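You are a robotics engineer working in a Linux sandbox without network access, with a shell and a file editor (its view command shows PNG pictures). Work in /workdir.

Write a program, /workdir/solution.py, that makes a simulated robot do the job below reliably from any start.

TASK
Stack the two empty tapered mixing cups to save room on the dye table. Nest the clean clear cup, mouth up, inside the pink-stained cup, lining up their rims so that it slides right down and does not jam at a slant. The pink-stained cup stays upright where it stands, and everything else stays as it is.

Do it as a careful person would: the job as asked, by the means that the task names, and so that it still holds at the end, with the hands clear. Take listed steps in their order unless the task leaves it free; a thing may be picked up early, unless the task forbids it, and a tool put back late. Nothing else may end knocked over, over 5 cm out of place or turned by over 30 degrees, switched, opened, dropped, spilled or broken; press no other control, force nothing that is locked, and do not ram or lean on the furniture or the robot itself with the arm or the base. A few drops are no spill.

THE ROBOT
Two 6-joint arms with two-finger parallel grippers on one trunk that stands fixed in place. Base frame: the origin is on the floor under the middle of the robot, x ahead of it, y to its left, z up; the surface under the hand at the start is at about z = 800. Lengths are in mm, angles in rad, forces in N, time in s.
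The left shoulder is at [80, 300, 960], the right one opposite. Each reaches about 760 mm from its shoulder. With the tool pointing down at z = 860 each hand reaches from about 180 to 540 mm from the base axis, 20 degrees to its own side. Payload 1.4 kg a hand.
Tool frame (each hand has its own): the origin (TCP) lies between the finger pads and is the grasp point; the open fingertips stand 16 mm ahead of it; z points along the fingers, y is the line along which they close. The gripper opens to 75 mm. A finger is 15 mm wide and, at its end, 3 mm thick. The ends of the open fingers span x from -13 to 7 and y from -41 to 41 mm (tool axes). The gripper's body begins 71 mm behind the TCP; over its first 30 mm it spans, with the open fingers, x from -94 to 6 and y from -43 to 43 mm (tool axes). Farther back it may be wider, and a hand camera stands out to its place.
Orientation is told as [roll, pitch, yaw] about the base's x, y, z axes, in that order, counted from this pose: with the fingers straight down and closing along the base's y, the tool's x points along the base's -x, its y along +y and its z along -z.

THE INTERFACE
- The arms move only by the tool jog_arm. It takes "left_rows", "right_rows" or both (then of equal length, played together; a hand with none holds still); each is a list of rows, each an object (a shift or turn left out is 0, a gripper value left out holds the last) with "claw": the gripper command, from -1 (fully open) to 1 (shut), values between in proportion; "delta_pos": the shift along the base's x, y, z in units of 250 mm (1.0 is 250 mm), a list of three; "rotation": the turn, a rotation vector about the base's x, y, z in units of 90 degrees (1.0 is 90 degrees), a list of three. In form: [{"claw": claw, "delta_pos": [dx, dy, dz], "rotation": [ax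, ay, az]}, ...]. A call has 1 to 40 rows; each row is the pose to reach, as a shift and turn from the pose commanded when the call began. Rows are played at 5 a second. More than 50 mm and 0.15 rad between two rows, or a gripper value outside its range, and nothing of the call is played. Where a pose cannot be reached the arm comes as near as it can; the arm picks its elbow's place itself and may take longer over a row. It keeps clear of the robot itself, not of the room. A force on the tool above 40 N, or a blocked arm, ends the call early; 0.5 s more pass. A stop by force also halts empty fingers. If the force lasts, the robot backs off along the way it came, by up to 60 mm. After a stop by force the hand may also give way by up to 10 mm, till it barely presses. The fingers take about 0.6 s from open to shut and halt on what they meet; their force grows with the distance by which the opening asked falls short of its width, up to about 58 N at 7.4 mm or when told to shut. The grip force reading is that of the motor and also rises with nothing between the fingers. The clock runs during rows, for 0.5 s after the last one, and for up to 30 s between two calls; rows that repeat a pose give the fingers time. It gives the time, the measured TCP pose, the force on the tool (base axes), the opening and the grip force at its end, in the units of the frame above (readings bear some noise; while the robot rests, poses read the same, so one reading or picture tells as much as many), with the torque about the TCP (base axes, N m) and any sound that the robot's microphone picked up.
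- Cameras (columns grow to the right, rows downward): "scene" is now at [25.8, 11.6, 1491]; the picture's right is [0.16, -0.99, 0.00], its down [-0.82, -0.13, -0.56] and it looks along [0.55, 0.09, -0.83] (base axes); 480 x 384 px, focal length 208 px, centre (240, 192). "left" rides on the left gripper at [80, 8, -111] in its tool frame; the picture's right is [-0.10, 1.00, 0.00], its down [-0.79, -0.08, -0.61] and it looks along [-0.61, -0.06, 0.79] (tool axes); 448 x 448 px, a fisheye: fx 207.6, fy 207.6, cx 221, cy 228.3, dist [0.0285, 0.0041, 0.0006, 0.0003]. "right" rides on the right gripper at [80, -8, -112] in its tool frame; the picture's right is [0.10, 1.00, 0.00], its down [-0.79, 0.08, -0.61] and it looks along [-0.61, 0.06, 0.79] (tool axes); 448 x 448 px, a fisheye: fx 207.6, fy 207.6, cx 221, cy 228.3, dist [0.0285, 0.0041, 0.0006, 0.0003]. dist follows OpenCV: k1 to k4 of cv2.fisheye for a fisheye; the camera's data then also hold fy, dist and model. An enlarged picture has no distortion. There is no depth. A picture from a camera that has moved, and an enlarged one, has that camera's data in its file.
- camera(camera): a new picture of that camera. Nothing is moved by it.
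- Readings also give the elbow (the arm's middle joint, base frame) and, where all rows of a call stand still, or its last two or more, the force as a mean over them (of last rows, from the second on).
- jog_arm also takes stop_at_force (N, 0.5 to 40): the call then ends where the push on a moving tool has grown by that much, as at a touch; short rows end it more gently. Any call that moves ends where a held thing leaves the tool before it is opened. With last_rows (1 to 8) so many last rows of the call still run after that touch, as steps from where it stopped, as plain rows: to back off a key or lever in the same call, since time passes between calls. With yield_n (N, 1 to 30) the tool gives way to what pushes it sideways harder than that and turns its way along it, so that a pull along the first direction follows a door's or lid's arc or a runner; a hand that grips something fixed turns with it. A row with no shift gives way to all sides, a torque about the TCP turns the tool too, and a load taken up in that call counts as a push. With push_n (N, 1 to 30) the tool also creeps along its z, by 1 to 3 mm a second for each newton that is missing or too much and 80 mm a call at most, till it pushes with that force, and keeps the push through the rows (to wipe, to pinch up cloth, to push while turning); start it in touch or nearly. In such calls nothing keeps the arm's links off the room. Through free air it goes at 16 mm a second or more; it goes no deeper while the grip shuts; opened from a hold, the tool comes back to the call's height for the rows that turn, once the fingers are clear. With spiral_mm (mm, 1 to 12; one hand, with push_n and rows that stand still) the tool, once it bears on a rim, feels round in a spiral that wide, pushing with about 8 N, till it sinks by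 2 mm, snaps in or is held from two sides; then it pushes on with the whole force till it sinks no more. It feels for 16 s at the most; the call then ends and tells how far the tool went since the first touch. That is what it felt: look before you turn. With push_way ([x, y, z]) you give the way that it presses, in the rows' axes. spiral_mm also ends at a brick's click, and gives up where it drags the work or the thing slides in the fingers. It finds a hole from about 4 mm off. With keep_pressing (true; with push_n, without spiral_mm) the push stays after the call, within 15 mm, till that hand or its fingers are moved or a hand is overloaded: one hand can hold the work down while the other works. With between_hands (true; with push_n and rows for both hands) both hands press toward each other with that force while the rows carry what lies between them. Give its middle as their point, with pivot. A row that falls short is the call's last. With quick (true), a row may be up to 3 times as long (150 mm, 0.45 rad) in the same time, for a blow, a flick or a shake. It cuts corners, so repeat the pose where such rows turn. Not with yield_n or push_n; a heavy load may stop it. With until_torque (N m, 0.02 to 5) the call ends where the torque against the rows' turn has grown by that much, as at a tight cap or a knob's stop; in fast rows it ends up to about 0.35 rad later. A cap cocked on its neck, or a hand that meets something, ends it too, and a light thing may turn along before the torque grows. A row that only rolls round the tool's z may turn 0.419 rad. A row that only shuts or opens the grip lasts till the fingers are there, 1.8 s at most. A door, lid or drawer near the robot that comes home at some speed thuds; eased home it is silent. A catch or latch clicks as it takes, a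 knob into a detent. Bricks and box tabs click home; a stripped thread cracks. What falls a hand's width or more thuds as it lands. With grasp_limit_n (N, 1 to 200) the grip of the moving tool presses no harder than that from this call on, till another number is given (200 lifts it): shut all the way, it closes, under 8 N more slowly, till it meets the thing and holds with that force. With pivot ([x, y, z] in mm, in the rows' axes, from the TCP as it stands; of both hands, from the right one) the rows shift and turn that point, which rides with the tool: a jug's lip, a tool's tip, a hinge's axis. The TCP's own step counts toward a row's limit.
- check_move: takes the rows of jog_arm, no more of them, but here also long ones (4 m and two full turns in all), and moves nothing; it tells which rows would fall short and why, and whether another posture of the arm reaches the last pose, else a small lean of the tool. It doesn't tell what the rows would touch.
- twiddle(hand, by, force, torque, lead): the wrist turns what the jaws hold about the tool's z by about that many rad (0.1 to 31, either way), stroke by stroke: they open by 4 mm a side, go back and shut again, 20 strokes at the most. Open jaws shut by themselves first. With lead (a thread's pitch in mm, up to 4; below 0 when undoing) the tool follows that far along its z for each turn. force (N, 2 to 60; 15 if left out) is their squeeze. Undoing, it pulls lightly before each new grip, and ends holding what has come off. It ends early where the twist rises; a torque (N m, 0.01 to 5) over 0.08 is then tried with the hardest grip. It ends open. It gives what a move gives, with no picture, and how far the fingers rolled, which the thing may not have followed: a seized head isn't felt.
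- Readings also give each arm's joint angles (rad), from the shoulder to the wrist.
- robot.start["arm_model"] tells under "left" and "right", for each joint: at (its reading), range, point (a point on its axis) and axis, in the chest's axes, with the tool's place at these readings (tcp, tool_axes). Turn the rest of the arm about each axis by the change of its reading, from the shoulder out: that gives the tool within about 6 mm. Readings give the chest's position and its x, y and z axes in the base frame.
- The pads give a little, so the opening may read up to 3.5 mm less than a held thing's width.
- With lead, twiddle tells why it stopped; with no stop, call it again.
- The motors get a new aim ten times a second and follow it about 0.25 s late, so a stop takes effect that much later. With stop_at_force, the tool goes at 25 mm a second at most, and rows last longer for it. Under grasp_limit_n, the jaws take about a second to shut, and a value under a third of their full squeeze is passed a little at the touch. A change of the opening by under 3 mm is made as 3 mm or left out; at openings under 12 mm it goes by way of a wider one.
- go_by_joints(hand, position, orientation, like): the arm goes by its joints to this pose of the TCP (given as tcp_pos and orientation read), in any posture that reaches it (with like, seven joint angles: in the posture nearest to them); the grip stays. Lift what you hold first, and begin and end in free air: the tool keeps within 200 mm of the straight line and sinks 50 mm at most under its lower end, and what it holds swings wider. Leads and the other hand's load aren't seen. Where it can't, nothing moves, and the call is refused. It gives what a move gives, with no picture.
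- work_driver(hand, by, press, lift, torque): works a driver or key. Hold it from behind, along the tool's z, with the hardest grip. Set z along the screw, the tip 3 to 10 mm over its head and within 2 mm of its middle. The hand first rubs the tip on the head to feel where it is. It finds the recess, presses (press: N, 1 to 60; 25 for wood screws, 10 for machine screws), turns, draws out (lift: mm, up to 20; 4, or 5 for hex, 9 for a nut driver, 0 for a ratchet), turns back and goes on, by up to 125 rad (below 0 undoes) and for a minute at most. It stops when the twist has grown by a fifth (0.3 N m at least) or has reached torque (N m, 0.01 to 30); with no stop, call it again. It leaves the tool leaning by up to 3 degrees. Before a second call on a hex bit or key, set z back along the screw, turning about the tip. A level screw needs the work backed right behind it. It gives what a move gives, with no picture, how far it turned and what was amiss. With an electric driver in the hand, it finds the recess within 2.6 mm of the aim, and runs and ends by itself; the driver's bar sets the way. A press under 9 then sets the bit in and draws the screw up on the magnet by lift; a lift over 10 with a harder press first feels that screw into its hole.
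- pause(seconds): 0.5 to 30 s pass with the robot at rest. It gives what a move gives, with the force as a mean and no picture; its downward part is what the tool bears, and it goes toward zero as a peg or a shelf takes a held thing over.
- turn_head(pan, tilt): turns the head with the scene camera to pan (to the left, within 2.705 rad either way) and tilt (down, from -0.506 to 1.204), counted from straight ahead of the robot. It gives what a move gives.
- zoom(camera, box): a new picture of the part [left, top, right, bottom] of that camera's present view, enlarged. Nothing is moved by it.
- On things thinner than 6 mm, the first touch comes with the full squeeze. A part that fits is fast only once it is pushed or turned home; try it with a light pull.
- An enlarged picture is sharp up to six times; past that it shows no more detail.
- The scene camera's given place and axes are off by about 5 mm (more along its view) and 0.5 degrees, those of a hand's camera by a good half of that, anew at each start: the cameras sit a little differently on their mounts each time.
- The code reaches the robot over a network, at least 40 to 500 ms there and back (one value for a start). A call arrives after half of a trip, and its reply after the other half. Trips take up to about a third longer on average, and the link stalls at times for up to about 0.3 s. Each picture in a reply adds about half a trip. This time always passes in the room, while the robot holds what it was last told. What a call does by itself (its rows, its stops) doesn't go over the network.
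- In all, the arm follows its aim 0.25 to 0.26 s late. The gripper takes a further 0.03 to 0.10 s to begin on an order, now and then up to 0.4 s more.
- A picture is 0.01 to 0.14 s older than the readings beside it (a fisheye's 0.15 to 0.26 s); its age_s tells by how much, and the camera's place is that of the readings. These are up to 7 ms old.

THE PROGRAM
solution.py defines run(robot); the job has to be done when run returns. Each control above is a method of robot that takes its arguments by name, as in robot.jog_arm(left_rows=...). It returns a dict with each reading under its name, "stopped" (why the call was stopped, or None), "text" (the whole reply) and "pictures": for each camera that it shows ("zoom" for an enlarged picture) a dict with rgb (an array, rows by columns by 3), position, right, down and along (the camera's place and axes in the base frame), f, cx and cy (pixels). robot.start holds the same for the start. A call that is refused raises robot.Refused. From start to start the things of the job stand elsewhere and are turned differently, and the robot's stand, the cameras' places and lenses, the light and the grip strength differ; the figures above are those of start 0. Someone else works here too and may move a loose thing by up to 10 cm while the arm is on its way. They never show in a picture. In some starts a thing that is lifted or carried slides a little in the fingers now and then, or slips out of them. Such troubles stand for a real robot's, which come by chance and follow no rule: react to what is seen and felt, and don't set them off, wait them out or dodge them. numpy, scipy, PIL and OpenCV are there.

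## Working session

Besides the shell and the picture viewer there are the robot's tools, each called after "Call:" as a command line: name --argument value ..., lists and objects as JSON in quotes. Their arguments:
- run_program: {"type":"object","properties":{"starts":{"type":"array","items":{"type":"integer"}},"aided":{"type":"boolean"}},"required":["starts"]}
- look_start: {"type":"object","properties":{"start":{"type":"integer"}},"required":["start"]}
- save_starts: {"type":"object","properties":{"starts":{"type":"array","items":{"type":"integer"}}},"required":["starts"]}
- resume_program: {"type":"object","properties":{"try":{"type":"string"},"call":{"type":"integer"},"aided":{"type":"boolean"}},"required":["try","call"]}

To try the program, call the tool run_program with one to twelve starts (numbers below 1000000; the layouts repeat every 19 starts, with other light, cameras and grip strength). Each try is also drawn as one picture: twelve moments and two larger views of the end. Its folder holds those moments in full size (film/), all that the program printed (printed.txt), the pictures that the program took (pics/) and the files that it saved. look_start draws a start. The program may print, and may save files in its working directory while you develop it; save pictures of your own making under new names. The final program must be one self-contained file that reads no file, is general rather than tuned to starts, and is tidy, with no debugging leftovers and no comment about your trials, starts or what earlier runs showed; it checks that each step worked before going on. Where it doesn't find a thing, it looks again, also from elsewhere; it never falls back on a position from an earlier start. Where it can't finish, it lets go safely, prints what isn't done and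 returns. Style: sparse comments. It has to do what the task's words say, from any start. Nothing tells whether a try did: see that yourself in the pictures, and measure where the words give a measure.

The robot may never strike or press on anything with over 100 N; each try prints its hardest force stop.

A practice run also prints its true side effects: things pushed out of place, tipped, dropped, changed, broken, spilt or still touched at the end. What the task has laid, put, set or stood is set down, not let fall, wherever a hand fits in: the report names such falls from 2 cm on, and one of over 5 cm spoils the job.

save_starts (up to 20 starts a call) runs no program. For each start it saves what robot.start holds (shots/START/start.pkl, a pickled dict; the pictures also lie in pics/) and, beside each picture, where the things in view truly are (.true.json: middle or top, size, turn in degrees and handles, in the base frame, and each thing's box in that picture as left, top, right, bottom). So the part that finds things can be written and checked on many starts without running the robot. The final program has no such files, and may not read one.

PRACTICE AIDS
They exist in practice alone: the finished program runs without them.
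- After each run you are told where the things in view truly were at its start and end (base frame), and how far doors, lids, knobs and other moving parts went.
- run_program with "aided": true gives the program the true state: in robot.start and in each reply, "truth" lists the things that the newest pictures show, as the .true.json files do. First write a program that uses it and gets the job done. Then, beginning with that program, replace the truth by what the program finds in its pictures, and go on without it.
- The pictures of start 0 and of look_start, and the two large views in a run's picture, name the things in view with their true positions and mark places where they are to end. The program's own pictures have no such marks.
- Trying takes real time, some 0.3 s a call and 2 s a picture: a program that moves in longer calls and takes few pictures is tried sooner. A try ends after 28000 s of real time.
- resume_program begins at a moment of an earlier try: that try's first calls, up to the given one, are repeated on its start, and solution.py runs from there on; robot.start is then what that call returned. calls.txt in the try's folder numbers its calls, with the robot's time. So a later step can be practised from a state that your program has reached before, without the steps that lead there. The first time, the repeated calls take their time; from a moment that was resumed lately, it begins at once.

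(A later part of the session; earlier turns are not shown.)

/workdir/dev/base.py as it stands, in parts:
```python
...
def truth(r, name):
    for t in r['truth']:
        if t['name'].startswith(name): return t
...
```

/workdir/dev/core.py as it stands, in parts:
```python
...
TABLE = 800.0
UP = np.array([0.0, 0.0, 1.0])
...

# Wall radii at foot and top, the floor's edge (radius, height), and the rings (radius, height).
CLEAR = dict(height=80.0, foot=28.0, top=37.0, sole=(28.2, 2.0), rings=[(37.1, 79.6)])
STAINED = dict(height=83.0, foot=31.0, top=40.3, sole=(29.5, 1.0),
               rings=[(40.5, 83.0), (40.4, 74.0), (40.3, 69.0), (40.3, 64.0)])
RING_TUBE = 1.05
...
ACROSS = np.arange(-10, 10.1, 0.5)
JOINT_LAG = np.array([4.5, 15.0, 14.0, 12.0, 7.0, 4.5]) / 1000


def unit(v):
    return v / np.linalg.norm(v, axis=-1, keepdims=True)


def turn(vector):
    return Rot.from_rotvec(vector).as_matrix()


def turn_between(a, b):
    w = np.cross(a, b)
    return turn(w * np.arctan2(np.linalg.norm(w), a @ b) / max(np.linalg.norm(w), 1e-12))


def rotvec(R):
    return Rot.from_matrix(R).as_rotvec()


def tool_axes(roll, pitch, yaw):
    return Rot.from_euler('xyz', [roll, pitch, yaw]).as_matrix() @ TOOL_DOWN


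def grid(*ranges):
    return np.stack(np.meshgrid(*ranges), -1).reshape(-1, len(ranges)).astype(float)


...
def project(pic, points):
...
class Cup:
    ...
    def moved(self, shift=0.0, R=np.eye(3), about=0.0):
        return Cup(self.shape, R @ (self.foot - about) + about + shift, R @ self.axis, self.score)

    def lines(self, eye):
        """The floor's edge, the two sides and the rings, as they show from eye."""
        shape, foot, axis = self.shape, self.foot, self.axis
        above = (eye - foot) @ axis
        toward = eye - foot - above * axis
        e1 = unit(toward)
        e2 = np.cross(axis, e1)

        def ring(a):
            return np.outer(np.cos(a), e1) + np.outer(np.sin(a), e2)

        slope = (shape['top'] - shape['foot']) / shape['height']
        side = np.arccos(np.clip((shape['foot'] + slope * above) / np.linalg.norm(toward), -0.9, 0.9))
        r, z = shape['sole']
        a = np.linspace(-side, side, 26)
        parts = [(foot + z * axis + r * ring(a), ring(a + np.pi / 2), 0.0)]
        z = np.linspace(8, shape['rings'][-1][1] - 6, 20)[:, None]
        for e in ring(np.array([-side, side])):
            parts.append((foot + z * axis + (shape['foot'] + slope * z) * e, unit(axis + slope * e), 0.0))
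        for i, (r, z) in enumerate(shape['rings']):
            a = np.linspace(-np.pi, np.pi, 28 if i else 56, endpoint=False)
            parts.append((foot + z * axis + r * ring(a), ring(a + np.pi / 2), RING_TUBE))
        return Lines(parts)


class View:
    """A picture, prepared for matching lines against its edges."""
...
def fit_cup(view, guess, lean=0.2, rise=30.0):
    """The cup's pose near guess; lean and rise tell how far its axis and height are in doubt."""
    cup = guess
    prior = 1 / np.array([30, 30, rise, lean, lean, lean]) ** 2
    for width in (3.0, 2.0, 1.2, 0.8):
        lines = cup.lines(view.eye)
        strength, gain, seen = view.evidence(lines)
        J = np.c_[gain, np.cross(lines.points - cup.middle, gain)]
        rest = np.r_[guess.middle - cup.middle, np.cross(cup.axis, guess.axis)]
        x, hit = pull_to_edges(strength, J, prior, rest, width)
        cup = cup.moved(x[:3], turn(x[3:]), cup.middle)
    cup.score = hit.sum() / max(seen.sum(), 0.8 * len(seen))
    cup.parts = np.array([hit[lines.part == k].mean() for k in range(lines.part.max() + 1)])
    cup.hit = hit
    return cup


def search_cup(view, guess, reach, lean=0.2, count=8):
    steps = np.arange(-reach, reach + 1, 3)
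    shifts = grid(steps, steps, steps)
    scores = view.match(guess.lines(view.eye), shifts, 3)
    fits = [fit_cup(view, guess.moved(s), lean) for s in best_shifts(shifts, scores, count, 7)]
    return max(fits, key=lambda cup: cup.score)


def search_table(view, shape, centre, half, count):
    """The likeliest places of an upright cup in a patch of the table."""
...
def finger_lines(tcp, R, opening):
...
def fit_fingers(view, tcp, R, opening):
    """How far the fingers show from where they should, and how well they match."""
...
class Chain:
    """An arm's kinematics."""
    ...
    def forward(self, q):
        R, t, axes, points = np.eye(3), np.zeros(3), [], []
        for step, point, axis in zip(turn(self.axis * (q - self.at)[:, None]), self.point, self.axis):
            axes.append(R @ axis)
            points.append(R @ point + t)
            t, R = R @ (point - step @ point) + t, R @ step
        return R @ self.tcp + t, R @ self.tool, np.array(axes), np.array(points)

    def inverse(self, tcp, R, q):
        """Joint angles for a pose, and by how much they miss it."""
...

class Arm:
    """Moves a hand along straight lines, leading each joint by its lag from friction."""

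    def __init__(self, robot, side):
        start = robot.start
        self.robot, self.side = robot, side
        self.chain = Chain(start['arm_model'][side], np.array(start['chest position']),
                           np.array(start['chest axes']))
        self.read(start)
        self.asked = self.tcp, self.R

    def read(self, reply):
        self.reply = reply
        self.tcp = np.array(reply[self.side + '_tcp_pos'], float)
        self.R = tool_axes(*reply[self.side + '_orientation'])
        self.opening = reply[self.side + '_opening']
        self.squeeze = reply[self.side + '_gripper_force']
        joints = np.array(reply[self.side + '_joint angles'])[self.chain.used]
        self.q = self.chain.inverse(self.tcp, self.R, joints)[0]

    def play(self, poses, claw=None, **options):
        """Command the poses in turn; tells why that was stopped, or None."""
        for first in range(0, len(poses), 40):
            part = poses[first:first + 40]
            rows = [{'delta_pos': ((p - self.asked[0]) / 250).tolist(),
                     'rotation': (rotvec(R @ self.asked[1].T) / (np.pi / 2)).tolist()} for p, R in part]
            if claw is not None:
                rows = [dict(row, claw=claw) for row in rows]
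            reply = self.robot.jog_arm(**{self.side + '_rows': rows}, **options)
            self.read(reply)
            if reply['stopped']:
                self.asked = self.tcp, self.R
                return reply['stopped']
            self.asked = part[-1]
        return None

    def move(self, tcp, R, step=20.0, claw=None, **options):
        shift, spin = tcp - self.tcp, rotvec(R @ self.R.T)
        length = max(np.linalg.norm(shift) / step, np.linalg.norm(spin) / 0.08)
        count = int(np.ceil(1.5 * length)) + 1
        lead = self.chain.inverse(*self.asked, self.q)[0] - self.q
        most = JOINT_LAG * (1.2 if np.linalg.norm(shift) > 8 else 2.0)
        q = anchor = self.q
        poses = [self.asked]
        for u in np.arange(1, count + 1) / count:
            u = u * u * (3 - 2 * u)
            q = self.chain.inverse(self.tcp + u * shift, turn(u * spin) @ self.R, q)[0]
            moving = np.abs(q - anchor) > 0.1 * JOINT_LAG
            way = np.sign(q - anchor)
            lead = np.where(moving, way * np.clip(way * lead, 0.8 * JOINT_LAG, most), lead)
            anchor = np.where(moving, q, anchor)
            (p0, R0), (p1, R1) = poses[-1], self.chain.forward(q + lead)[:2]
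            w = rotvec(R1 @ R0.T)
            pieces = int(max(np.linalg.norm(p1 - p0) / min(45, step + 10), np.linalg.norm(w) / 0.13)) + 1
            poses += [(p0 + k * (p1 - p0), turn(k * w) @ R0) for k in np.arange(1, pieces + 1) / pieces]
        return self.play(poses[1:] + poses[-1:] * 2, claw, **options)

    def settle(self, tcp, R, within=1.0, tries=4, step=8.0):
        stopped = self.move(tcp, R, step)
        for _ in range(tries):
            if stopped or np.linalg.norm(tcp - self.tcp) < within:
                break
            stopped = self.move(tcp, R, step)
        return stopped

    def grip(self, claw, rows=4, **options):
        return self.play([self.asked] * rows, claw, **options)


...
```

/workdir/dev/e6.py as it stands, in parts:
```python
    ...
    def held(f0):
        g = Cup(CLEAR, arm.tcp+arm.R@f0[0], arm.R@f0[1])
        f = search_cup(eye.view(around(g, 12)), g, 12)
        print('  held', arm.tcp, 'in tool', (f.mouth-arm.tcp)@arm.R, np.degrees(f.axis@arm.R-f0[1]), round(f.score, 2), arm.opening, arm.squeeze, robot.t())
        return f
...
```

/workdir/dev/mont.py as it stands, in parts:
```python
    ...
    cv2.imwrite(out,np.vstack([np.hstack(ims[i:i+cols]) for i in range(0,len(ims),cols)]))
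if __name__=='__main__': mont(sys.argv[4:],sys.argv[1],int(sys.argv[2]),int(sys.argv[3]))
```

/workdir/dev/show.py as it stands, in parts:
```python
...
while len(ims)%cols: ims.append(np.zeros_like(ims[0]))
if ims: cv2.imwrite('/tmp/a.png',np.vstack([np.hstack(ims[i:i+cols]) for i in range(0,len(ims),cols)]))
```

```bash
cd /workdir && python3 - <<'E'
s=open('dev/core.py').read()
# floor as a whole ring for the clear cup
s=s.replace('''# Wall radii at foot and top, the floor's edge (radius, height), and the rings (radius, height).
CLEAR = dict(height=80.0, foot=28.0, top=37.0, sole=(28.2, 2.0), rings=[(37.1, 79.6)])
STAINED = dict(height=83.0, foot=31.0, top=40.3, sole=(29.5, 1.0),
''','''# Wall radii at foot and top; sole, floor and rings are circles given as (radius, height).
CLEAR = dict(height=80.0, foot=28.0, top=37.0, sole=(28.0, 0.0), floor=(26.8, 2.0), rings=[(37.1, 79.6)])
STAINED = dict(height=83.0, foot=31.0, top=40.3, sole=(29.5, 1.0), floor=None,
''')
s=s.replace('''        z = np.linspace(8, shape['rings'][-1][1] - 6, 20)[:, None]
''','''        if shape['floor']:
            r, z = shape['floor']
            a = np.linspace(-np.pi, np.pi, 40, endpoint=False)
            parts.append((foot + z * axis + r * ring(a), ring(a + np.pi / 2), 0.0))
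        z = np.linspace(8, shape['rings'][-1][1] - 6, 20)[:, None]
''')
s=s.replace("a = np.linspace(-side, side, 26)","a = np.linspace(-side, side, 20)")
s=s.replace('''    cup.parts = np.array([hit[lines.part == k].mean() for k in range(lines.part.max() + 1)])
    cup.hit = hit
''','''    cup.parts = np.array([hit[lines.part == k].mean() for k in range(lines.part.max() + 1)])  #DBG
    cup.hit = hit  #DBG
''')
i=s.index('class Arm:')
s=s[:i]+'''class Arm:
    """Moves a hand along straight lines, leading each joint by its lag from friction."""

    def __init__(self, robot, side):
        start = robot.start
        self.robot, self.side = robot, side
        self.chain = Chain(start['arm_model'][side], np.array(start['chest position']),
                           np.array(start['chest axes']))
        self.level = np.eye(3)  # turns the tool's axes as read into its axes as seen
        self.read(start)
        self.asked = self.tcp, self.R

    @property
    def axes(self):
        return self.level @ self.R

    def read(self, reply):
        self.tcp = np.array(reply[self.side + '_tcp_pos'], float)
        self.R = tool_axes(*reply[self.side + '_orientation'])
        self.opening = reply[self.side + '_opening']
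        self.squeeze = reply[self.side + '_gripper_force']
        joints = np.array(reply[self.side + '_joint angles'])[self.chain.used]
        self.q = self.chain.inverse(self.tcp, self.R, joints)[0]

    def reaches(self, tcp, axes):
        return self.chain.inverse(tcp, self.level.T @ axes, self.q)[1] < 0.5

    def play(self, poses, claw=None, **options):
        for first in range(0, len(poses), 40):
            part = poses[first:first + 40]
            rows = [{'delta_pos': ((p - self.asked[0]) / 250).tolist(),
                     'rotation': (rotvec(R @ self.asked[1].T) / (np.pi / 2)).tolist()} for p, R in part]
            if claw is not None:
                rows = [dict(row, claw=claw) for row in rows]
            reply = self.robot.jog_arm(**{self.side + '_rows': rows}, **options)
            self.read(reply)
            if reply['stopped']:
                self.asked = self.tcp, self.R
                raise Setback(reply['stopped'])
            self.asked = part[-1]

    def move(self, tcp, axes=None, step=20.0):
        shift = tcp - self.tcp
        spin = np.zeros(3) if axes is None else rotvec(self.level.T @ axes @ self.R.T)
        length = max(np.linalg.norm(shift) / step, np.linalg.norm(spin) / 0.08)
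        count = int(np.ceil(1.5 * length)) + 2
        lead = self.chain.inverse(*self.asked, self.q)[0] - self.q
        q = anchor = self.q
        poses = [self.asked]
        for u in np.arange(1, count + 1) / count:
            u = u * u * (3 - 2 * u)
            q = self.chain.inverse(self.tcp + u * shift, turn(u * spin) @ self.R, q)[0]
            moving = np.abs(q - anchor) > 0.15 * JOINT_LAG
            lead = np.where(moving, np.sign(q - anchor) * JOINT_LAG, lead)
            anchor = np.where(moving, q, anchor)
            (p0, R0), (p1, R1) = poses[-1], self.chain.forward(q + lead)[:2]
            w = rotvec(R1 @ R0.T)
            pieces = int(max(np.linalg.norm(p1 - p0) / min(45, step + 5), np.linalg.norm(w) / 0.13)) + 1
            poses += [(p0 + k * (p1 - p0), turn(k * w) @ R0) for k in np.arange(1, pieces + 1) / pieces]
        self.play(poses[1:] + poses[-1:] * 3)

    def grip(self, claw, rows, **options):
        self.play([self.asked] * rows, claw, **options)


def around(cup, margin, low=0.0):
    """Points that enclose a cup from the height low upward, with a margin."""
    e1 = unit(np.cross(cup.axis, [0.6, 0.8, 0.0] if abs(cup.axis[2]) > 0.5 else UP))
    a = np.arange(8) * np.pi / 4
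    ring = np.outer(np.cos(a), e1) + np.outer(np.sin(a), np.cross(cup.axis, e1))
    return np.vstack([cup.foot + (low - margin) * cup.axis + (cup.shape['foot'] + margin) * ring,
                      cup.mouth + margin * cup.axis + (cup.shape['top'] + margin) * ring])


class HeadEye:
    def __init__(self, robot):
        self.robot = robot
        self.pic = robot.start['pictures']['scene']

    def face(self, point):
        x, y, z = point - self.pic['position']
        self.robot.turn_head(pan=float(np.arctan2(y, x)), tilt=float(min(np.arctan2(-z, np.hypot(x, y)), 1.2)))
        self.pic = self.robot.camera(camera='scene')['pictures']['scene']

    def view(self, points):
        """An enlarged picture around points."""
        size = np.array(self.pic['rgb'].shape[1::-1], float)
        at = project(self.pic, points).clip(0, size)
        share = np.clip((np.ptp(at, axis=0) / size).max(), 1 / 6, 0.9)
        corner = np.clip((at.min(0) + at.max(0) - share * size) / 2, 0, (1 - share) * size)
        box = np.r_[corner, corner + share * size].tolist()
        return View(self.robot.zoom(camera='scene', box=box)['pictures']['zoom'])


class HandEye:
    """A hand's camera. Its pictures are placed so that they agree with the hand's fingers."""

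    def __init__(self, robot, arm):
        self.robot, self.arm = robot, arm
        pic = robot.start['pictures'][arm.side]
        self.size = np.array(pic['rgb'].shape[1::-1], float)
        self.lens = dict(pic, position=np.zeros(3), **dict(zip(CAMERA_AXES, np.eye(3))))
        self.place = (pic['position'] - arm.tcp) @ arm.R
        self.axes = np.array([pic[k] for k in CAMERA_AXES]) @ arm.R
        self.error = np.zeros(3)

    def view(self, points):
        """An enlarged picture around points. Its window is square, so a strip is enough to set it."""
        arm = self.arm
        rays = ((points - arm.tcp) @ arm.axes - self.place + self.error) @ self.axes.T
        flat = (rays[:, :2] / np.maximum(rays[:, 2:], 1.0)).clip(-1.8, 1.8)
        (x, y), half = (flat.min(0) + flat.max(0)) / 2, max(np.ptp(flat, axis=0).max() / 2, 0.2)
        ends = project(self.lens, [[x, y - half, 1], [x, y + half, 1]]).clip(1, self.size - 1)
        box = [ends[:, 0].mean() - 1, ends[0, 1], ends[:, 0].mean() + 1, ends[1, 1]]
        pic = self.robot.zoom(camera=arm.side, box=[float(v) for v in box])['pictures']['zoom']
        arm.R = Rot.from_matrix(np.array([pic[k] for k in CAMERA_AXES]).T @ self.axes).as_matrix()
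        arm.tcp = pic['position'] - arm.R @ self.place
        arm.q = arm.chain.inverse(arm.tcp, arm.R, arm.q)[0]
        position = arm.tcp + arm.axes @ (self.place - self.error)
        return View(dict(pic, position=position, **dict(zip(CAMERA_AXES, self.axes @ arm.axes.T))))

    def calibrate(self):
        arm = self.arm
        points = finger_lines(arm.tcp, arm.axes, arm.opening).points
        view = self.view(np.vstack([points + s for s in grid([-8, 8], [-8, 8], [-8, 8])]))
        shift, score = fit_fingers(view, arm.tcp, arm.axes, arm.opening)
        if score > 0.55:
            self.error = self.error + shift @ arm.axes
        dbg('calib', round(score, 2), self.error)  #DBG
        return score > 0.55
'''
s=s.replace("JOINT_LAG = np.array([4.5, 15.0, 14.0, 12.0, 7.0, 4.5]) / 1000\n","""JOINT_LAG = np.array([3.2, 14.0, 8.5, 8.0, 5.0, 4.0]) / 1000
CAMERA_AXES = ('right', 'down', 'along')


class Setback(Exception):
    \"\"\"A step did not go as planned.\"\"\"
""")
open('dev/core.py','w').write(s)
E
cat > dev/log.py <<'E'
import pickle
np.set_printoptions(precision=1, suppress=True, linewidth=220)
class Spy:
    def __init__(s, robot):
        s.r = robot; s.start = robot.start; s.Refused = robot.Refused; s.truth = {}; s.pics = []; s.n = 0; s.last = robot.start; s.log = []; s.note(robot.start)
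    def note(s, r):
        for t in r.get('truth') or []:
            if 'cup' in t['name']: s.truth[t['name'].split()[0]] = t
        if 'left_tcp_pos' in r: s.last = r
    def __getattr__(s, name):
        def f(**k):
            r = getattr(s.r, name)(**k); s.n += 1; s.note(r)
            if r.get('stopped'): dbg('STOP', r['stopped'][:140])
            return r
        return f
    def t(s, name='clear'):
        t = s.truth.get(name)
        return f"[{name[0]} {[int(v) for v in t['centre']]} t{t['tilt']}]" if t else ''
SPY = None
def dbg(*a):
    SPY.log.append(' '.join([str(SPY.n)]+[('%.2f' % x if isinstance(x, (float, np.floating)) else str(x)) for x in a]+[SPY.t(), SPY.t('stained')]))
def keep(tag, view, guess, fit, arm=None):
    c = lambda k: None if k is None else dict(name='clear' if k.shape is CLEAR else 'stained', foot=k.foot, axis=k.axis, score=k.score)
    SPY.pics.append(dict(call=SPY.n, tag=tag, pic=view.pic, guess=c(guess), fit=c(fit), truth=dict(SPY.truth),
                         tool=None if arm is None else (arm.tcp, arm.axes, arm.opening, arm.level)))
_run = run
def run(robot):
    global SPY
    SPY = Spy(robot)
    try: _run(SPY)
    finally:
        pickle.dump(SPY.pics, open('pics.pkl', 'wb')); open('log.txt', 'w').write('\n'.join(SPY.log)+'\n')
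E
cat > dev/job.py <<'E'


# ---------------------------------------------------------------- the job

GRIP_POINT = np.array([-6.0, 0.0, 4.0])  # the middle of the clear cup's mouth, in the tool
NESTED = 5.0  # how far the nested cup's rim stands above the other's
CARRY = 105.0


def lowest_tip(tcp, axes):
    return tcp[2] + min((axes @ [6.0, y, 16.0])[2] for y in (-37.0, 37.0))


class Job:
    def __init__(self, robot):
        self.arm = Arm(robot, 'left')
        self.hand, self.head = HandEye(robot, self.arm), HeadEye(robot)
        self.home = self.arm.tcp, self.arm.R
        self.held = None

    def survey(self):
        self.head.face(np.array([600.0, 0.0, TABLE + 40]))
        view = self.head.view([[400, 250, 800], [400, -250, 800], [800, 200, 880], [800, -200, 880]])
        keep('wide', view, None, None)  #DBG
        found = []
        for shape in (CLEAR, STAINED):
            cups = search_table(view, shape, [590, 0], [240, 288], 6)
            dbg('wide', [(c.foot[:2].round().tolist(), round(float(c.score), 2)) for c in cups[:4]])  #DBG
            guess = cups[0]
            close = self.head.view(around(guess, 10))
            found.append(fit_cup(close, guess, 0.003, 0.3))
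            keep('head', close, guess, found[-1])  #DBG
            dbg('head', found[-1].foot, found[-1].score)  #DBG
        return found

    def facing(self, point, pitch):
        x, y, _ = point - self.arm.chain.point[0]
        return tool_axes(0, -pitch, np.arctan2(y, x))

    def sight(self, guess, reach, lean=0.2, trust=0.5):
        """A standing cup as the hand sees it; its lean tells how the hand truly stands."""
        arm = self.arm
        view = self.hand.view(around(guess, reach))
        cup = search_cup(view, guess, reach, lean)
        keep('sight', view, guess, cup, arm)  #DBG
        dbg('sight', 'clear' if cup.shape is CLEAR else 'stained', 'mouth', cup.mouth, 'off', cup.mouth - guess.mouth, 'lean', np.degrees(cup.axis[:2]), 'tool', (cup.mouth - arm.tcp) @ arm.axes, cup.score)  #DBG
        if cup.score < 0.35:
            raise Setback('a cup is not where it was')
        Q = turn(trust * rotvec(turn_between(cup.axis, UP)))
        arm.level = Q @ arm.level
        mouth = cup.moved(0, Q, arm.tcp).mouth
        return Cup(cup.shape, mouth - cup.shape['height'] * UP, UP, cup.score)

    def in_hand(self):
        return self.held.moved(self.arm.tcp, self.arm.axes)

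    def check_hold(self):
        arm, guess = self.arm, self.in_hand()
        view = self.hand.view(around(guess, 10))
        cup = search_cup(view, guess, 9)
        keep('held', view, guess, cup, arm)  #DBG
        self.held = cup.moved(-arm.tcp).moved(0, arm.axes.T)
        dbg('held', arm.tcp, 'tool', self.held.mouth, 'lean', np.degrees(cup.axis[:2]), np.degrees(self.held.axis[1:]), cup.score, arm.opening, arm.squeeze)  #DBG
        if cup.score < 0.35 or arm.opening < 60:
            raise Setback('the clear cup is not in the fingers')

    def pick(self, cup, goal):
        arm = self.arm
        axes = self.facing(cup.foot, np.radians(64))
        ahead = unit(axes[:, 2] * [1, 1, 0])

        def approach(back, up, step):
            arm.move(cup.mouth - axes @ GRIP_POINT - back * ahead + up * UP, axes, step)

        arm.move(np.r_[arm.tcp[:2], TABLE + 170])
        approach(45, 60, 25)
        self.hand.calibrate()
        cup = self.sight(cup, 24, trust=0.8)
        approach(40, 0, 12)
        cup = self.sight(cup, 9)
        approach(22, 0, 6)
        cup = self.sight(cup, 6)
        for _ in range(3):
            approach(0, 0, 6)
            cup = self.sight(cup, 6, trust=0.0)
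            if np.abs((cup.mouth - arm.tcp) @ arm.axes - GRIP_POINT).max() < 3.5:
                break
        self.held = cup.moved(-arm.tcp).moved(0, arm.axes.T)
        arm.grip(1, 8, grasp_limit_n=10)
        self.check_hold()
        self.upright = axes @ (arm.axes.T @ axes).T
        self.upright = arm.axes
        arm.move(arm.tcp + 25 * UP, self.upright, 8)
        self.check_hold()

    def bring(self, mouth, axes, step):
        self.arm.move(mouth - axes @ self.held.mouth, axes, step)

    def place(self, goal):
        arm = self.arm
        old, new = self.facing(self.in_hand().foot, 1), self.facing(goal.foot, 1)
        axes = new @ old.T @ self.upright
        mouth = self.in_hand().mouth
        top = mouth[2] - 25 + 3 + CARRY
        self.bring(np.r_[mouth[:2], top], self.upright, 15)
        self.check_hold()
        self.bring(np.r_[goal.foot[:2], top], axes, 15)
        self.check_hold()
        goal = self.sight(goal, 18, 0.05)
        for height, reach in ((92, 6), (65, 6), (40, 6), (None, 6)):
            if height is None:
                height = self.in_hand().mouth[2] - lowest_tip(arm.tcp, arm.axes) + 3
            self.bring(goal.mouth + height * UP, axes, 8)
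            if height > 80:
                self.check_hold()
            goal = self.sight(goal, reach, 0.02, 0.3 if height > 80 else 0)
            dbg('gap', height, self.in_hand().mouth - goal.mouth, self.in_hand().foot - goal.foot)  #DBG
        self.check_hold()
        arm.grip(-1, 5)
        self.sight(goal, 6, 0.02, 0)
        arm.move(arm.tcp + 25 * UP, axes, 8)
        self.sight(goal, 6, 0.02, 0)
        arm.move(arm.tcp + 20 * UP - 40 * unit(axes[:, 2] * [1, 1, 0]), axes, 15)
        self.sight(goal, 6, 0.02, 0)
        arm.move(self.home[0] + 90 * UP, self.home[1], 30)
        keep('end', self.head.view(around(goal, 10)), goal, None)  #DBG


def run(robot):
    job = Job(robot)
    try:
        cup, goal = job.survey()
        job.pick(cup, goal)
        job.place(goal)
    except Setback as why:
        print('not done:', why)
E
cat > dev/mk.sh <<'E'
cat /workdir/dev/core.py /workdir/dev/job.py /workdir/dev/log.py > /workdir/solution.py && python3 -m py_compile /workdir/solution.py
E
sh dev/mk.sh
```

```text
(no output)
```

Call:
run_program --starts '[0,12,1,6]' --aided true

```text
start 0: the program ran to its end; ended at 71 s after 42 calls; force stops 0; side effects: none; picture: runs/013_start0/film.png
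truly, at the start (base frame, mm): clear mixing cup middle [587.0, -89.0, 840.0], turned -42.0 degrees; stained mixing cup middle [652.0, 102.0, 841.0], turned 152.0 degrees; jar lid middle [401.0, -250.0, 888.0], turned -90.0 degrees; white cotton square middle [464.0, 282.0, 801.0], its own corners [[330.0, 403.0, 802.0], [338.0, 166.0, 801.0], [581.0, 169.0, 801.0], [574.0, 406.0, 802.0]], 100% lying open; lemon yellow dye jar middle [401.0, -250.0, 846.0], turned -90.0 degrees; jar lid middle [449.0, -317.0, 888.0], turned -90.0 degrees; turquoise dye jar middle [449.0, -317.0, 846.0], turned -90.0 degrees; jar lid middle [427.0, -168.0, 888.0], turned -90.0 degrees; fuchsia dye jar middle [427.0, -168.0, 846.0], turned -90.0 degrees; round dye tub middle [446.0, -451.0, 846.0], turned -80.0 degrees; pink cloth bundle middle [446.0, -452.0, 834.0]; fuchsia dye bottle middle [556.0, -286.0, 885.0], turned -90.0 degrees; yellow dye bottle middle [552.0, -217.0, 885.0], turned -90.0 degrees; nozzle cap middle [556.0, -286.0, 982.0], turned -90.0 degrees; nozzle cap middle [552.0, -217.0, 982.0], turned -90.0 degrees; turquoise dye bottle middle [610.0, -245.0, 885.0], turned -90.0 degrees
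truly, at the end (base frame, mm): clear mixing cup middle [649.0, 104.0, 849.0], turned -26.0 degrees; stained mixing cup middle [649.0, 104.0, 841.0], turned 153.0 degrees; jar lid middle [401.0, -250.0, 888.0], turned -90.0 degrees; lemon yellow dye jar middle [401.0, -250.0, 846.0], turned -90.0 degrees; jar lid middle [449.0, -317.0, 888.0], turned -90.0 degrees; turquoise dye jar middle [449.0, -317.0, 846.0], turned -90.0 degrees; jar lid middle [427.0, -168.0, 888.0], turned -90.0 degrees; fuchsia dye jar middle [427.0, -168.0, 846.0], turned -90.0 degrees; white cotton square middle [464.0, 282.0, 801.0], its own corners [[330.0, 403.0, 802.0], [338.0, 166.0, 801.0], [581.0, 169.0, 801.0], [574.0, 406.0, 802.0]], 100% lying open; round dye tub middle [446.0, -451.0, 846.0], turned -80.0 degrees; pink cloth bundle middle [446.0, -452.0, 834.0]; fuchsia dye bottle middle [556.0, -286.0, 885.0], turned -90.0 degrees; yellow dye bottle middle [552.0, -217.0, 885.0], turned -90.0 degrees; nozzle cap middle [556.0, -286.0, 982.0], turned -90.0 degrees; nozzle cap middle [552.0, -217.0, 982.0], turned -90.0 degrees; turquoise dye bottle middle [610.0, -245.0, 885.0], turned -90.0 degrees

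start 12: the program ran to its end; ended at 70 s after 42 calls; force stops 0; side effects: none; picture: runs/013_start12/film.png
truly, at the start (base frame, mm): clear mixing cup middle [640.0, -21.0, 840.0], turned 90.0 degrees; stained mixing cup middle [717.0, 127.0, 841.0], turned -98.0 degrees; jar lid middle [499.0, -267.0, 888.0], turned -90.0 degrees; jar lid middle [451.0, -200.0, 888.0], turned -90.0 degrees; turquoise dye jar middle [499.0, -267.0, 846.0], turned -90.0 degrees; lemon yellow dye jar middle [451.0, -200.0, 846.0], turned -90.0 degrees; white cotton square middle [514.0, 332.0, 801.0], its own corners [[380.0, 453.0, 802.0], [388.0, 216.0, 801.0], [631.0, 219.0, 801.0], [624.0, 456.0, 802.0]], 100% lying open; round dye tub middle [496.0, -401.0, 846.0], turned -80.0 degrees; pink cloth bundle middle [496.0, -402.0, 834.0]; jar lid middle [477.0, -118.0, 888.0], turned -90.0 degrees; fuchsia dye jar middle [477.0, -118.0, 846.0], turned -90.0 degrees; fuchsia dye bottle middle [606.0, -236.0, 885.0], turned -90.0 degrees; nozzle cap middle [606.0, -236.0, 982.0], turned -90.0 degrees; yellow dye bottle middle [602.0, -167.0, 885.0], turned -90.0 degrees; nozzle cap middle [602.0, -167.0, 982.0], turned -90.0 degrees; red nozzle tip middle [602.0, -167.0, 1003.0], turned -90.0 degrees
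truly, at the end (base frame, mm): clear mixing cup middle [719.0, 124.0, 850.0], turned 102.0 degrees; stained mixing cup middle [719.0, 124.0, 841.0], turned -100.0 degrees; jar lid middle [499.0, -267.0, 888.0], turned -90.0 degrees; jar lid middle [451.0, -200.0, 888.0], turned -90.0 degrees; turquoise dye jar middle [499.0, -267.0, 846.0], turned -90.0 degrees; lemon yellow dye jar middle [451.0, -200.0, 846.0], turned -90.0 degrees; round dye tub middle [496.0, -401.0, 846.0], turned -80.0 degrees; pink cloth bundle middle [496.0, -402.0, 834.0]; jar lid middle [477.0, -118.0, 888.0], turned -90.0 degrees; fuchsia dye jar middle [477.0, -118.0, 846.0], turned -90.0 degrees; white cotton square middle [514.0, 332.0, 801.0], its own corners [[380.0, 453.0, 802.0], [388.0, 216.0, 801.0], [631.0, 219.0, 801.0], [624.0, 456.0, 802.0]], 100% lying open; fuchsia dye bottle middle [606.0, -236.0, 885.0], turned -90.0 degrees; nozzle cap middle [606.0, -236.0, 982.0], turned -90.0 degrees; yellow dye bottle middle [602.0, -167.0, 885.0], turned -90.0 degrees; nozzle cap middle [602.0, -167.0, 982.0], turned -90.0 degrees; red nozzle tip middle [602.0, -167.0, 1003.0], turned -90.0 degrees

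start 1: the program ran to its end; ended at 69 s after 42 calls; force stops 0; side effects: none; picture: runs/013_start1/film.png
truly, at the start (base frame, mm): clear mixing cup middle [535.0, -111.0, 840.0], turned -117.0 degrees; stained mixing cup middle [617.0, 25.0, 841.0], turned -145.0 degrees; white cotton square middle [464.0, 282.0, 801.0], its own corners [[330.0, 403.0, 802.0], [338.0, 166.0, 801.0], [581.0, 169.0, 801.0], [574.0, 406.0, 802.0]], 100% lying open; jar lid middle [401.0, -250.0, 888.0], turned -90.0 degrees; lemon yellow dye jar middle [401.0, -250.0, 846.0], turned -90.0 degrees; jar lid middle [449.0, -317.0, 888.0], turned -90.0 degrees; turquoise dye jar middle [449.0, -317.0, 846.0], turned -90.0 degrees; jar lid middle [427.0, -168.0, 888.0], turned -90.0 degrees; fuchsia dye jar middle [427.0, -168.0, 846.0], turned -90.0 degrees; round dye tub middle [446.0, -451.0, 846.0], turned -80.0 degrees; pink cloth bundle middle [446.0, -452.0, 834.0]; fuchsia dye bottle middle [556.0, -286.0, 885.0], turned -90.0 degrees; yellow dye bottle middle [552.0, -217.0, 885.0], turned -90.0 degrees; nozzle cap middle [556.0, -286.0, 982.0], turned -90.0 degrees; nozzle cap middle [552.0, -217.0, 982.0], turned -90.0 degrees; turquoise dye bottle middle [610.0, -245.0, 885.0], turned -90.0 degrees
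truly, at the end (base frame, mm): clear mixing cup middle [614.0, 27.0, 849.0], turned -105.0 degrees; stained mixing cup middle [614.0, 27.0, 841.0], turned -147.0 degrees; jar lid middle [401.0, -250.0, 888.0], turned -90.0 degrees; lemon yellow dye jar middle [401.0, -250.0, 846.0], turned -90.0 degrees; jar lid middle [449.0, -317.0, 888.0], turned -90.0 degrees; turquoise dye jar middle [449.0, -317.0, 846.0], turned -90.0 degrees; jar lid middle [427.0, -168.0, 888.0], turned -90.0 degrees; fuchsia dye jar middle [427.0, -168.0, 846.0], turned -90.0 degrees; white cotton square middle [464.0, 282.0, 801.0], its own corners [[330.0, 403.0, 802.0], [338.0, 166.0, 801.0], [581.0, 169.0, 801.0], [574.0, 406.0, 802.0]], 100% lying open; round dye tub middle [446.0, -451.0, 846.0], turned -80.0 degrees; pink cloth bundle middle [446.0, -452.0, 834.0]; fuchsia dye bottle middle [556.0, -286.0, 885.0], turned -90.0 degrees; yellow dye bottle middle [552.0, -217.0, 885.0], turned -90.0 degrees; nozzle cap middle [556.0, -286.0, 982.0], turned -90.0 degrees; nozzle cap middle [552.0, -217.0, 982.0], turned -90.0 degrees; turquoise dye bottle middle [610.0, -245.0, 885.0], turned -90.0 degrees

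start 6: the program ran to its end; ended at 71 s after 44 calls; force stops 0; side effects: none; picture: runs/013_start6/film.png
truly, at the start (base frame, mm): clear mixing cup middle [515.0, 19.0, 840.0], turned -5.0 degrees; stained mixing cup middle [611.0, 133.0, 841.0], turned -29.0 degrees; white cotton square middle [464.0, 332.0, 801.0], its own corners [[330.0, 453.0, 802.0], [338.0, 216.0, 801.0], [581.0, 219.0, 801.0], [574.0, 456.0, 802.0]], 100% lying open; jar lid middle [401.0, -200.0, 888.0], turned -90.0 degrees; lemon yellow dye jar middle [401.0, -200.0, 846.0], turned -90.0 degrees; jar lid middle [449.0, -267.0, 888.0], turned -90.0 degrees; turquoise dye jar middle [449.0, -267.0, 846.0], turned -90.0 degrees; round dye tub middle [446.0, -401.0, 846.0], turned -80.0 degrees; pink cloth bundle middle [446.0, -402.0, 834.0]; jar lid middle [427.0, -118.0, 888.0], turned -90.0 degrees; fuchsia dye jar middle [427.0, -118.0, 846.0], turned -90.0 degrees; fuchsia dye bottle middle [556.0, -236.0, 885.0], turned -90.0 degrees; nozzle cap middle [556.0, -236.0, 982.0], turned -90.0 degrees; yellow dye bottle middle [552.0, -167.0, 885.0], turned -90.0 degrees; nozzle cap middle [552.0, -167.0, 982.0], turned -90.0 degrees; red nozzle tip middle [552.0, -167.0, 1003.0], turned -90.0 degrees
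truly, at the end (base frame, mm): clear mixing cup middle [617.0, 127.0, 849.0], turned 5.0 degrees; stained mixing cup middle [618.0, 127.0, 841.0], turned -23.0 degrees; jar lid middle [401.0, -200.0, 888.0], turned -90.0 degrees; lemon yellow dye jar middle [401.0, -200.0, 846.0], turned -90.0 degrees; jar lid middle [449.0, -267.0, 888.0], turned -90.0 degrees; turquoise dye jar middle [449.0, -267.0, 846.0], turned -90.0 degrees; round dye tub middle [446.0, -401.0, 846.0], turned -80.0 degrees; pink cloth bundle middle [446.0, -402.0, 834.0]; white cotton square middle [464.0, 332.0, 801.0], its own corners [[330.0, 453.0, 802.0], [338.0, 216.0, 801.0], [581.0, 219.0, 801.0], [574.0, 456.0, 802.0]], 100% lying open; jar lid middle [427.0, -118.0, 888.0], turned -90.0 degrees; fuchsia dye jar middle [427.0, -118.0, 846.0], turned -90.0 degrees; fuchsia dye bottle middle [556.0, -236.0, 885.0], turned -90.0 degrees; nozzle cap middle [556.0, -236.0, 982.0], turned -90.0 degrees; yellow dye bottle middle [552.0, -167.0, 885.0], turned -90.0 degrees; nozzle cap middle [552.0, -167.0, 982.0], turned -90.0 degrees; red nozzle tip middle [552.0, -167.0, 1003.0], turned -90.0 degrees
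```

```bash
cd /workdir && cat runs/013_start0/log.txt runs/013_start6/log.txt | cut -c1-200; grep -E "gap|stained mouth" runs/013_start1/log.txt | cut -c1-200
```

```text
3 wide [([579.0, -91.0], 0.71), ([643.0, 96.0], 0.54), ([643.0, 96.0], 0.54), ([420.0, -169.0], 0.47)] [c [587, -89, 840] t0] [s [652, 102, 841] t0]
4 head [578.5 -90.7 799.4] 0.62 [c [587, -89, 840] t0] [s [652, 102, 841] t0]
4 wide [([643.0, 98.0], 0.55), ([643.0, 98.0], 0.55), ([643.0, 98.0], 0.54), ([430.0, -174.0], 0.4)] [c [587, -89, 840] t0] [s [652, 102, 841] t0]
5 head [642.8  97.9 799.6] 0.63 [c [587, -89, 840] t0] [s [652, 102, 841] t0]
8 calib 0.97 [ 0.2  4.2 -6.4] [c [587, -89, 840] t0] [s [652, 102, 841] t0]
9 sight clear mouth [584.9 -95.1 885.1] off [ 5.9 -4.3  5.7] lean [0.  2.4] tool [19.4  0.6 75.9] 0.71 [c [587, -89, 840] t0] [s [652, 102, 841] t0]
11 sight clear mouth [586.4 -90.6 884.2] off [1.5 2.9 0.2] lean [0.2 0.5] tool [-25.7   3.3  41.6] 0.55 [c [587, -89, 840] t0] [s [652, 102, 841] t0]
13 sight clear mouth [586.4 -90.4 884.7] off [-0.   0.2  0.6] lean [0.1 0.2] tool [-18.2   0.4  23.7] 0.55 [c [587, -89, 840] t0] [s [652, 102, 841] t0]
15 sight clear mouth [586.2 -90.4 885. ] off [-0.2 -0.   0.3] lean [ 0.1 -0. ] tool [-6.8  0.2  5.5] 0.54 [c [587, -89, 840] t0] [s [652, 102, 841] t0]
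17 held [579.9 -85.8 881.4] tool [-8.8 -0.   7.8] lean [ 0.  -0.2] [ -0.2 -25.1] 0.50 71.10 7.70 [c [587, -89, 840] t0] [s [652, 102, 841] t0]
19 held [578.9 -85.1 901.8] tool [-9.  -0.   8.1] lean [ 0.9 -0.7] [ -0.1 -25. ] 0.51 71.10 6.90 [c [586, -88, 859] t1] [s [652, 102, 841] t0]
21 held [578.1 -84.7 979.8] tool [-8.8 -0.1  7.8] lean [ 0.5 -0.4] [ -0.2 -25.2] 0.51 71.10 7.60 [c [585, -88, 937] t1] [s [652, 102, 841] t0]
23 held [632.3 101.1 982.2] tool [-7.6 -0.3 10.1] lean [ 0.7 -0.6] [ -0.4 -24.8] 0.48 71.10 7.70 [c [638, 98, 942] t1] [s [652, 102, 841] t0]
24 sight stained mouth [654.  103.5 886.1] off [11.3  5.5  3.5] lean [-1.2 -0.1] tool [77.2  9.6 60.5] 0.45 [c [638, 98, 942] t1] [s [652, 102, 841] t0]
26 held [637.  108.2 967.9] tool [-9.1 -0.   8.1] lean [ 1.3 -0.5] [ -0.1 -25.1] 0.54 71.10 7.80 [c [643, 105, 929] t1] [s [652, 102, 841] t0]
27 sight stained mouth [652.6 103.3 885.1] off [-0.4 -0.1 -0.7] lean [-0.6 -0.2] tool [65.9  0.7 52.6] 0.45 [c [643, 105, 929] t1] [s [652, 102, 841] t0]
27 gap 92 [-4.6  1.2 87.1] [-6.6  1.8 90.1] [c [643, 105, 929] t1] [s [652, 102, 841] t0]
29 sight stained mouth [652.1 101.2 884.6] off [-0.2 -2.  -0.5] lean [-0.3  0.4] tool [45.8 -1.9 38.2] 0.54 [c [647, 107, 904] t1] [s [652, 102, 841] t0]
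29 gap 65 [-1.5  2.3 62.6] [-2.3  3.  65.6] [c [647, 107, 904] t1] [s [652, 102, 841] t0]
31 sight stained mouth [651.3 101.2 885. ] off [-0.8  0.1  0.4] lean [-0.2  0.1] tool [24.   0.7 24.9] 0.52 [c [648, 104, 879] t1] [s [651, 103, 841] t0]
31 gap 40 [-0.4 -0.7 37.1] [-1.3 -0.1 40.1] [c [648, 104, 879] t1] [s [651, 103, 841] t0]
33 sight stained mouth [651.9 102.1 885.6] off [0.6 0.8 0.6] lean [ 0.2 -0.3] tool [ 8.   0.6 17.6] 0.44 [c [647, 104, 862] t1] [s [649, 104, 841] t0]
33 gap 20.09 [-1.  -0.2 19.5] [-1.7 -0.  22.5] [c [647, 104, 862] t1] [s [649, 104, 841] t0]
34 held [640.3 105.7 900.7] tool [-6.6  0.9  5.2] lean [ 0.7 -0.1] [ -0. -25.] 0.48 71.10 7.40 [c [647, 104, 862] t1] [s [649, 104, 841] t0]
36 sight stained mouth [661.5  98.9 891.5] off [ 9.6 -3.2  5.8] lean [ 0.3 -0.5] tool [-1.2  0.5 23.4] 0.43 [c [649, 104, 848] t0] [s [649, 104, 841] t0]
38 sight stained mouth [649.5 103.8 885.9] off [-2.4  1.7  0.3] lean [-0.5 -0.3] tool [30.2  0.4 25.1] 0.46 [c [649, 104, 849] t0] [s [649, 104, 841] t0]
40 sight stained mouth [653.5 103.2 885.4] off [ 1.6  1.1 -0.2] lean [ 0.9 -0.5] tool [27.8  1.6 74.1] 0.56 [c [649, 104, 849] t0] [s [649, 104, 841] t0]
3 wide [([513.0, 25.0], 0.78), ([396.0, -195.0], 0.51), ([613.0, 136.0], 0.47), ([422.0, -113.0], 0.47)] [c [515, 19, 840] t0] [s [611, 133, 841] t0]
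4 head [513.   24.7 800.2] 0.69 [c [515, 19, 840] t0] [s [611, 133, 841] t0]
4 wide [([610.0, 140.0], 0.58), ([610.0, 140.0], 0.57), ([610.0, 139.0], 0.57), ([405.0, -200.0], 0.51)] [c [515, 19, 840] t0] [s [611, 133, 841] t0]
5 head [611.1 139.8 800.4] 0.65 [c [515, 19, 840] t0] [s [611, 133, 841] t0]
8 calib 0.95 [-3.5 -1.3 -0.2] [c [515, 19, 840] t0] [s [611, 133, 841] t0]
9 sight clear mouth [518.7  16.3 872.1] off [ 5.7 -8.4 -8.1] lean [ 1.  -0.6] tool [27.8 -5.1 82.6] 0.63 [c [515, 19, 840] t0] [s [611, 133, 841] t0]
11 sight clear mouth [521.3  14.2 873.6] off [ 1.7 -1.6  0.4] lean [-1.1  1. ] tool [-26.8  -0.4  41.4] 0.46 [c [515, 19, 840] t0] [s [611, 133, 841] t0]
13 sight clear mouth [521.9  16.3 873.4] off [0.6 2.1 0.4] lean [-0.5  0.6] tool [-19.    1.9  21.8] 0.42 [c [515, 19, 840] t0] [s [611, 133, 841] t0]
15 sight clear mouth [525.8  15.2 875. ] off [ 3.8 -1.   1.8] lean [ 1.4 -1.2] tool [-12.6   1.2   6.3] 0.44 [c [517, 17, 840] t0] [s [611, 133, 841] t0]
17 sight clear mouth [523.4  16.5 874.5] off [-2.4  1.3 -0.5] lean [ 1.4 -1.1] tool [-7.  -0.6  0.7] 0.49 [c [517, 17, 840] t0] [s [611, 133, 841] t0]
19 held [520.9  19.2 868.7] tool [-7.2 -0.4  4.1] lean [ 1.3 -1.1] [ -0.3 -23.8] 0.46 70.60 6.60 [c [517, 17, 840] t0] [s [611, 133, 841] t0]
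21 held [520.1  20.8 890.6] tool [-7.  -0.4  4. ] lean [ 1.3 -1.3] [ -0.3 -23.9] 0.45 70.60 6.50 [c [516, 19, 861] t0] [s [611, 133, 841] t0]
23 held [518.9  22.  970.6] tool [-6.8 -0.9  0.3] lean [ 1.5 -1.3] [ -0.2 -24.1] 0.42 70.60 6.60 [c [515, 20, 941] t1] [s [611, 133, 841] t0]
25 held [606.5 141.4 968.2] tool [-5.1  1.2 -2. ] lean [ 0.9 -0.5] [ -0.1 -24.9] 0.42 70.60 6.20 [c [603, 139, 940] t0] [s [611, 133, 841] t0]
26 sight stained mouth [613.5 136.8 875. ] off [ 3.7 -2.7 -8.4] lean [-0.8  0.1] tool [79.6 -2.8 49. ] 0.49 [c [603, 139, 940] t0] [s [611, 133, 841] t0]
28 held [614.3 135.6 962.9] tool [-5.9  0.9 -1. ] lean [ 0.5 -0.2] [ -0.1 -24.5] 0.48 70.60 6.60 [c [612, 136, 935] t1] [s [611, 133, 841] t0]
29 sight stained mouth [615.1 132.9 874.8] off [ 2.3 -3.9 -0.2] lean [ 0.3 -0.6] tool [78.6 -2.2 39.8] 0.42 [c [612, 136, 935] t1] [s [611, 133, 841] t0]
29 gap 92 [ 0.9  3.3 93.8] [ 0.4  3.4 96.8] [c [612, 136, 935] t1] [s [611, 133, 841] t0]
31 sight stained mouth [615.9 131.6 875.6] off [ 0.6 -1.1  0.8] lean [-0.  -0.2] tool [45.8 -0.  28. ] 0.48 [c [610, 134, 901] t0] [s [611, 133, 841] t0]
31 gap 65 [-2.2  1.7 59.2] [-4.1  2.3 62.2] [c [610, 134, 901] t0] [s [611, 133, 841] t0]
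33 sight stained mouth [623.8 125.1 875.1] off [ 7.9 -6.5 -0.5] lean [ 1.5 -1.5] tool [20.6 -3.5 25. ] 0.41 [c [610, 133, 877] t0] [s [611, 133, 841] t0]
33 gap 40 [-9.5  7.3 35.4] [-11.6   8.3  38.5] [c [610, 133, 877] t0] [s [611, 133, 841] t0]
35 sight stained mouth [627.3 123.  876.9] off [ 3.5 -2.1  1.8] lean [ 1.5 -1.1] tool [10.9 -1.  11.7] 0.42 [c [620, 126, 864] t0] [s [618, 127, 842] t0]
35 gap 21.39 [-3.3  3.  20.6] [-4.2  3.5 23.6] [c [620, 126, 864] t0] [s [618, 127, 842] t0]
36 held [622.1 125.6 891.9] tool [-6.3  0.7 -0.3] lean [ 1.2 -0.7] [ -0.2 -24. ] 0.52 70.60 6.40 [c [620, 126, 864] t0] [s [618, 127, 842] t0]
38 sight stained mouth [623.5 123.2 883.8] off [-3.8  0.1  6.8] lean [-1.6  0.2] tool [ 6.7 -2.6  5.4] 0.45 [c [617, 127, 849] t1] [s [618, 127, 841] t0]
40 sight stained mouth [626.1 124.6 882.5] off [-1.2  1.5  5.6] lean [ 0.6 -0.9] tool [27.2 -0.  18.8] 0.45 [c [617, 127, 849] t1] [s [618, 127, 841] t0]
42 sight stained mouth [632.1 119.4 872.3] off [ 4.8 -3.7 -4.7] lean [ 0.1 -0.8] tool [34.1 -2.4 73.7] 0.48 [c [617, 127, 849] t1] [s [618, 127, 841] t0]
24 sight stained mouth [617.5  25.9 892.2] off [4.1 7.4 9.2] lean [-0.3 -0.7] tool [79.9 10.4 49.9] 0.46 [c [610, 19, 942] t1] [s [617, 25, 841] t0]
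27 sight stained mouth [615.9  25.7 891.1] off [-1.3  0.3 -1. ] lean [-1.8  0.2] tool [71.9  0.2 48.4] 0.51 [c [612, 29, 933] t1] [s [617, 25, 841] t0]
27 gap 92 [ 0.1  0.1 90.3] [-0.7  0.7 93.3] [c [612, 29, 933] t1] [s [617, 25, 841] t0]
29 sight stained mouth [614.6  22.  891. ] off [-0.5 -3.8 -0. ] lean [ 0.4 -2.1] tool [44.7 -3.6 37.7] 0.55 [c [611, 31, 905] t1] [s [616, 25, 842] t0]
29 gap 65 [-0.9  4.2 61.2] [-1.4  5.3 64.2] [c [611, 31, 905] t1] [s [616, 25, 842] t0]
31 sight stained mouth [615.8  20.2 890.2] off [ 1.2 -1.8 -0.8] lean [-0.1 -0.5] tool [23.8 -1.2 27.2] 0.48 [c [612, 28, 881] t1] [s [615, 25, 841] t0]
31 gap 40 [-2.1  2.2 37.8] [-2.6  3.2 40.8] [c [612, 28, 881] t1] [s [615, 25, 841] t0]
33 sight stained mouth [613.   22.4 889.8] off [-2.7  2.2 -0.4] lean [-0.4 -0.1] tool [11.  -0.3 15.1] 0.46 [c [614, 28, 864] t1] [s [615, 27, 842] t0]
33 gap 19.86 [ 1.8 -0.8 20.9] [ 2.  -0.1 23.9] [c [614, 28, 864] t1] [s [615, 27, 842] t0]
36 sight stained mouth [615.4  21.8 891.4] off [ 2.3 -0.6  1.7] lean [ 1.  -0.7] tool [ 8.9  0.3 15.7] 0.48 [c [615, 27, 849] t1] [s [615, 27, 842] t1]
38 sight stained mouth [613.   23.6 892.7] off [-0.   1.3  2.9] lean [-0.7  0.1] tool [29.9  0.8 22.6] 0.51 [c [614, 27, 849] t0] [s [614, 27, 841] t0]
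40 sight stained mouth [615.5  19.5 890.8] off [ 2.4 -2.8  1.1] lean [ 1.2 -1.5] tool [28.3 -1.4 70.9] 0.60 [c [614, 27, 849] t0] [s [614, 27, 841] t0]
```

```bash
cd /workdir && cat > dev/ov.py <<'E'
import pickle,sys,cv2,numpy as np
exec(open('/workdir/dev/core.py').read())
np.set_printoptions(precision=1, suppress=True, linewidth=220)
def load(run): return pickle.load(open(f'/workdir/runs/{run}/pics.pkl','rb'))
def cup_of(d): return Cup(CLEAR if d['name']=='clear' else STAINED,d['foot'],d['axis'],d['score'])
def draw(pic,cups,size,dots=True):
    im=pic['rgb'][:,:,::-1]; k=size/im.shape[1]
    im=cv2.resize(im,None,fx=k,fy=k,interpolation=cv2.INTER_CUBIC)
    for c in cups:
        at=project(pic,c.lines(np.array(pic['position'])).points)*k
        hit=getattr(c,'hit',np.ones(len(at)))
        for p,h in zip(at,hit): cv2.circle(im,(int(p[0]*16-8),int(p[1]*16-8)),20,(0,255,0) if h>.4 else (0,0,255),-1,cv2.LINE_AA,4)
    if im.shape[0]==im.shape[1]: im=im[::-1,::-1]
    return np.ascontiguousarray(np.pad(im,((0,size-im.shape[0]),(0,0),(0,0))))
def sheet(ims,cols):
    while len(ims)%cols: ims.append(np.zeros_like(ims[0]))
    cv2.imwrite('/tmp/a.png',np.vstack([np.hstack(ims[i:i+cols]) for i in range(0,len(ims),cols)]))
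if __name__=='__main__':
    cols,size=int(sys.argv[1]),int(sys.argv[2]); ims=[]
    for a in sys.argv[3:]:
        run,calls=a.split(':'); D=load(run)
        for c in calls.split(','):
            raw=c.endswith('r'); d=[x for x in D if x['call']==int(c.rstrip('r'))][-1]
            cups=[] if raw or not d['fit'] else [fit_cup(View(d['pic']),cup_of(d['fit']),0.01)]
            im=draw(d['pic'],cups,size); cv2.putText(im,f"{run[4:]} {c} f{d['pic']['f']:.0f}",(3,16),0,.5,(0,255,255),1); ims.append(im)
    sheet(ims,cols)
E
python3 dev/ov.py 2 800 013_start6:19,29,33 013_start0:27
```

```text
(no output)
```

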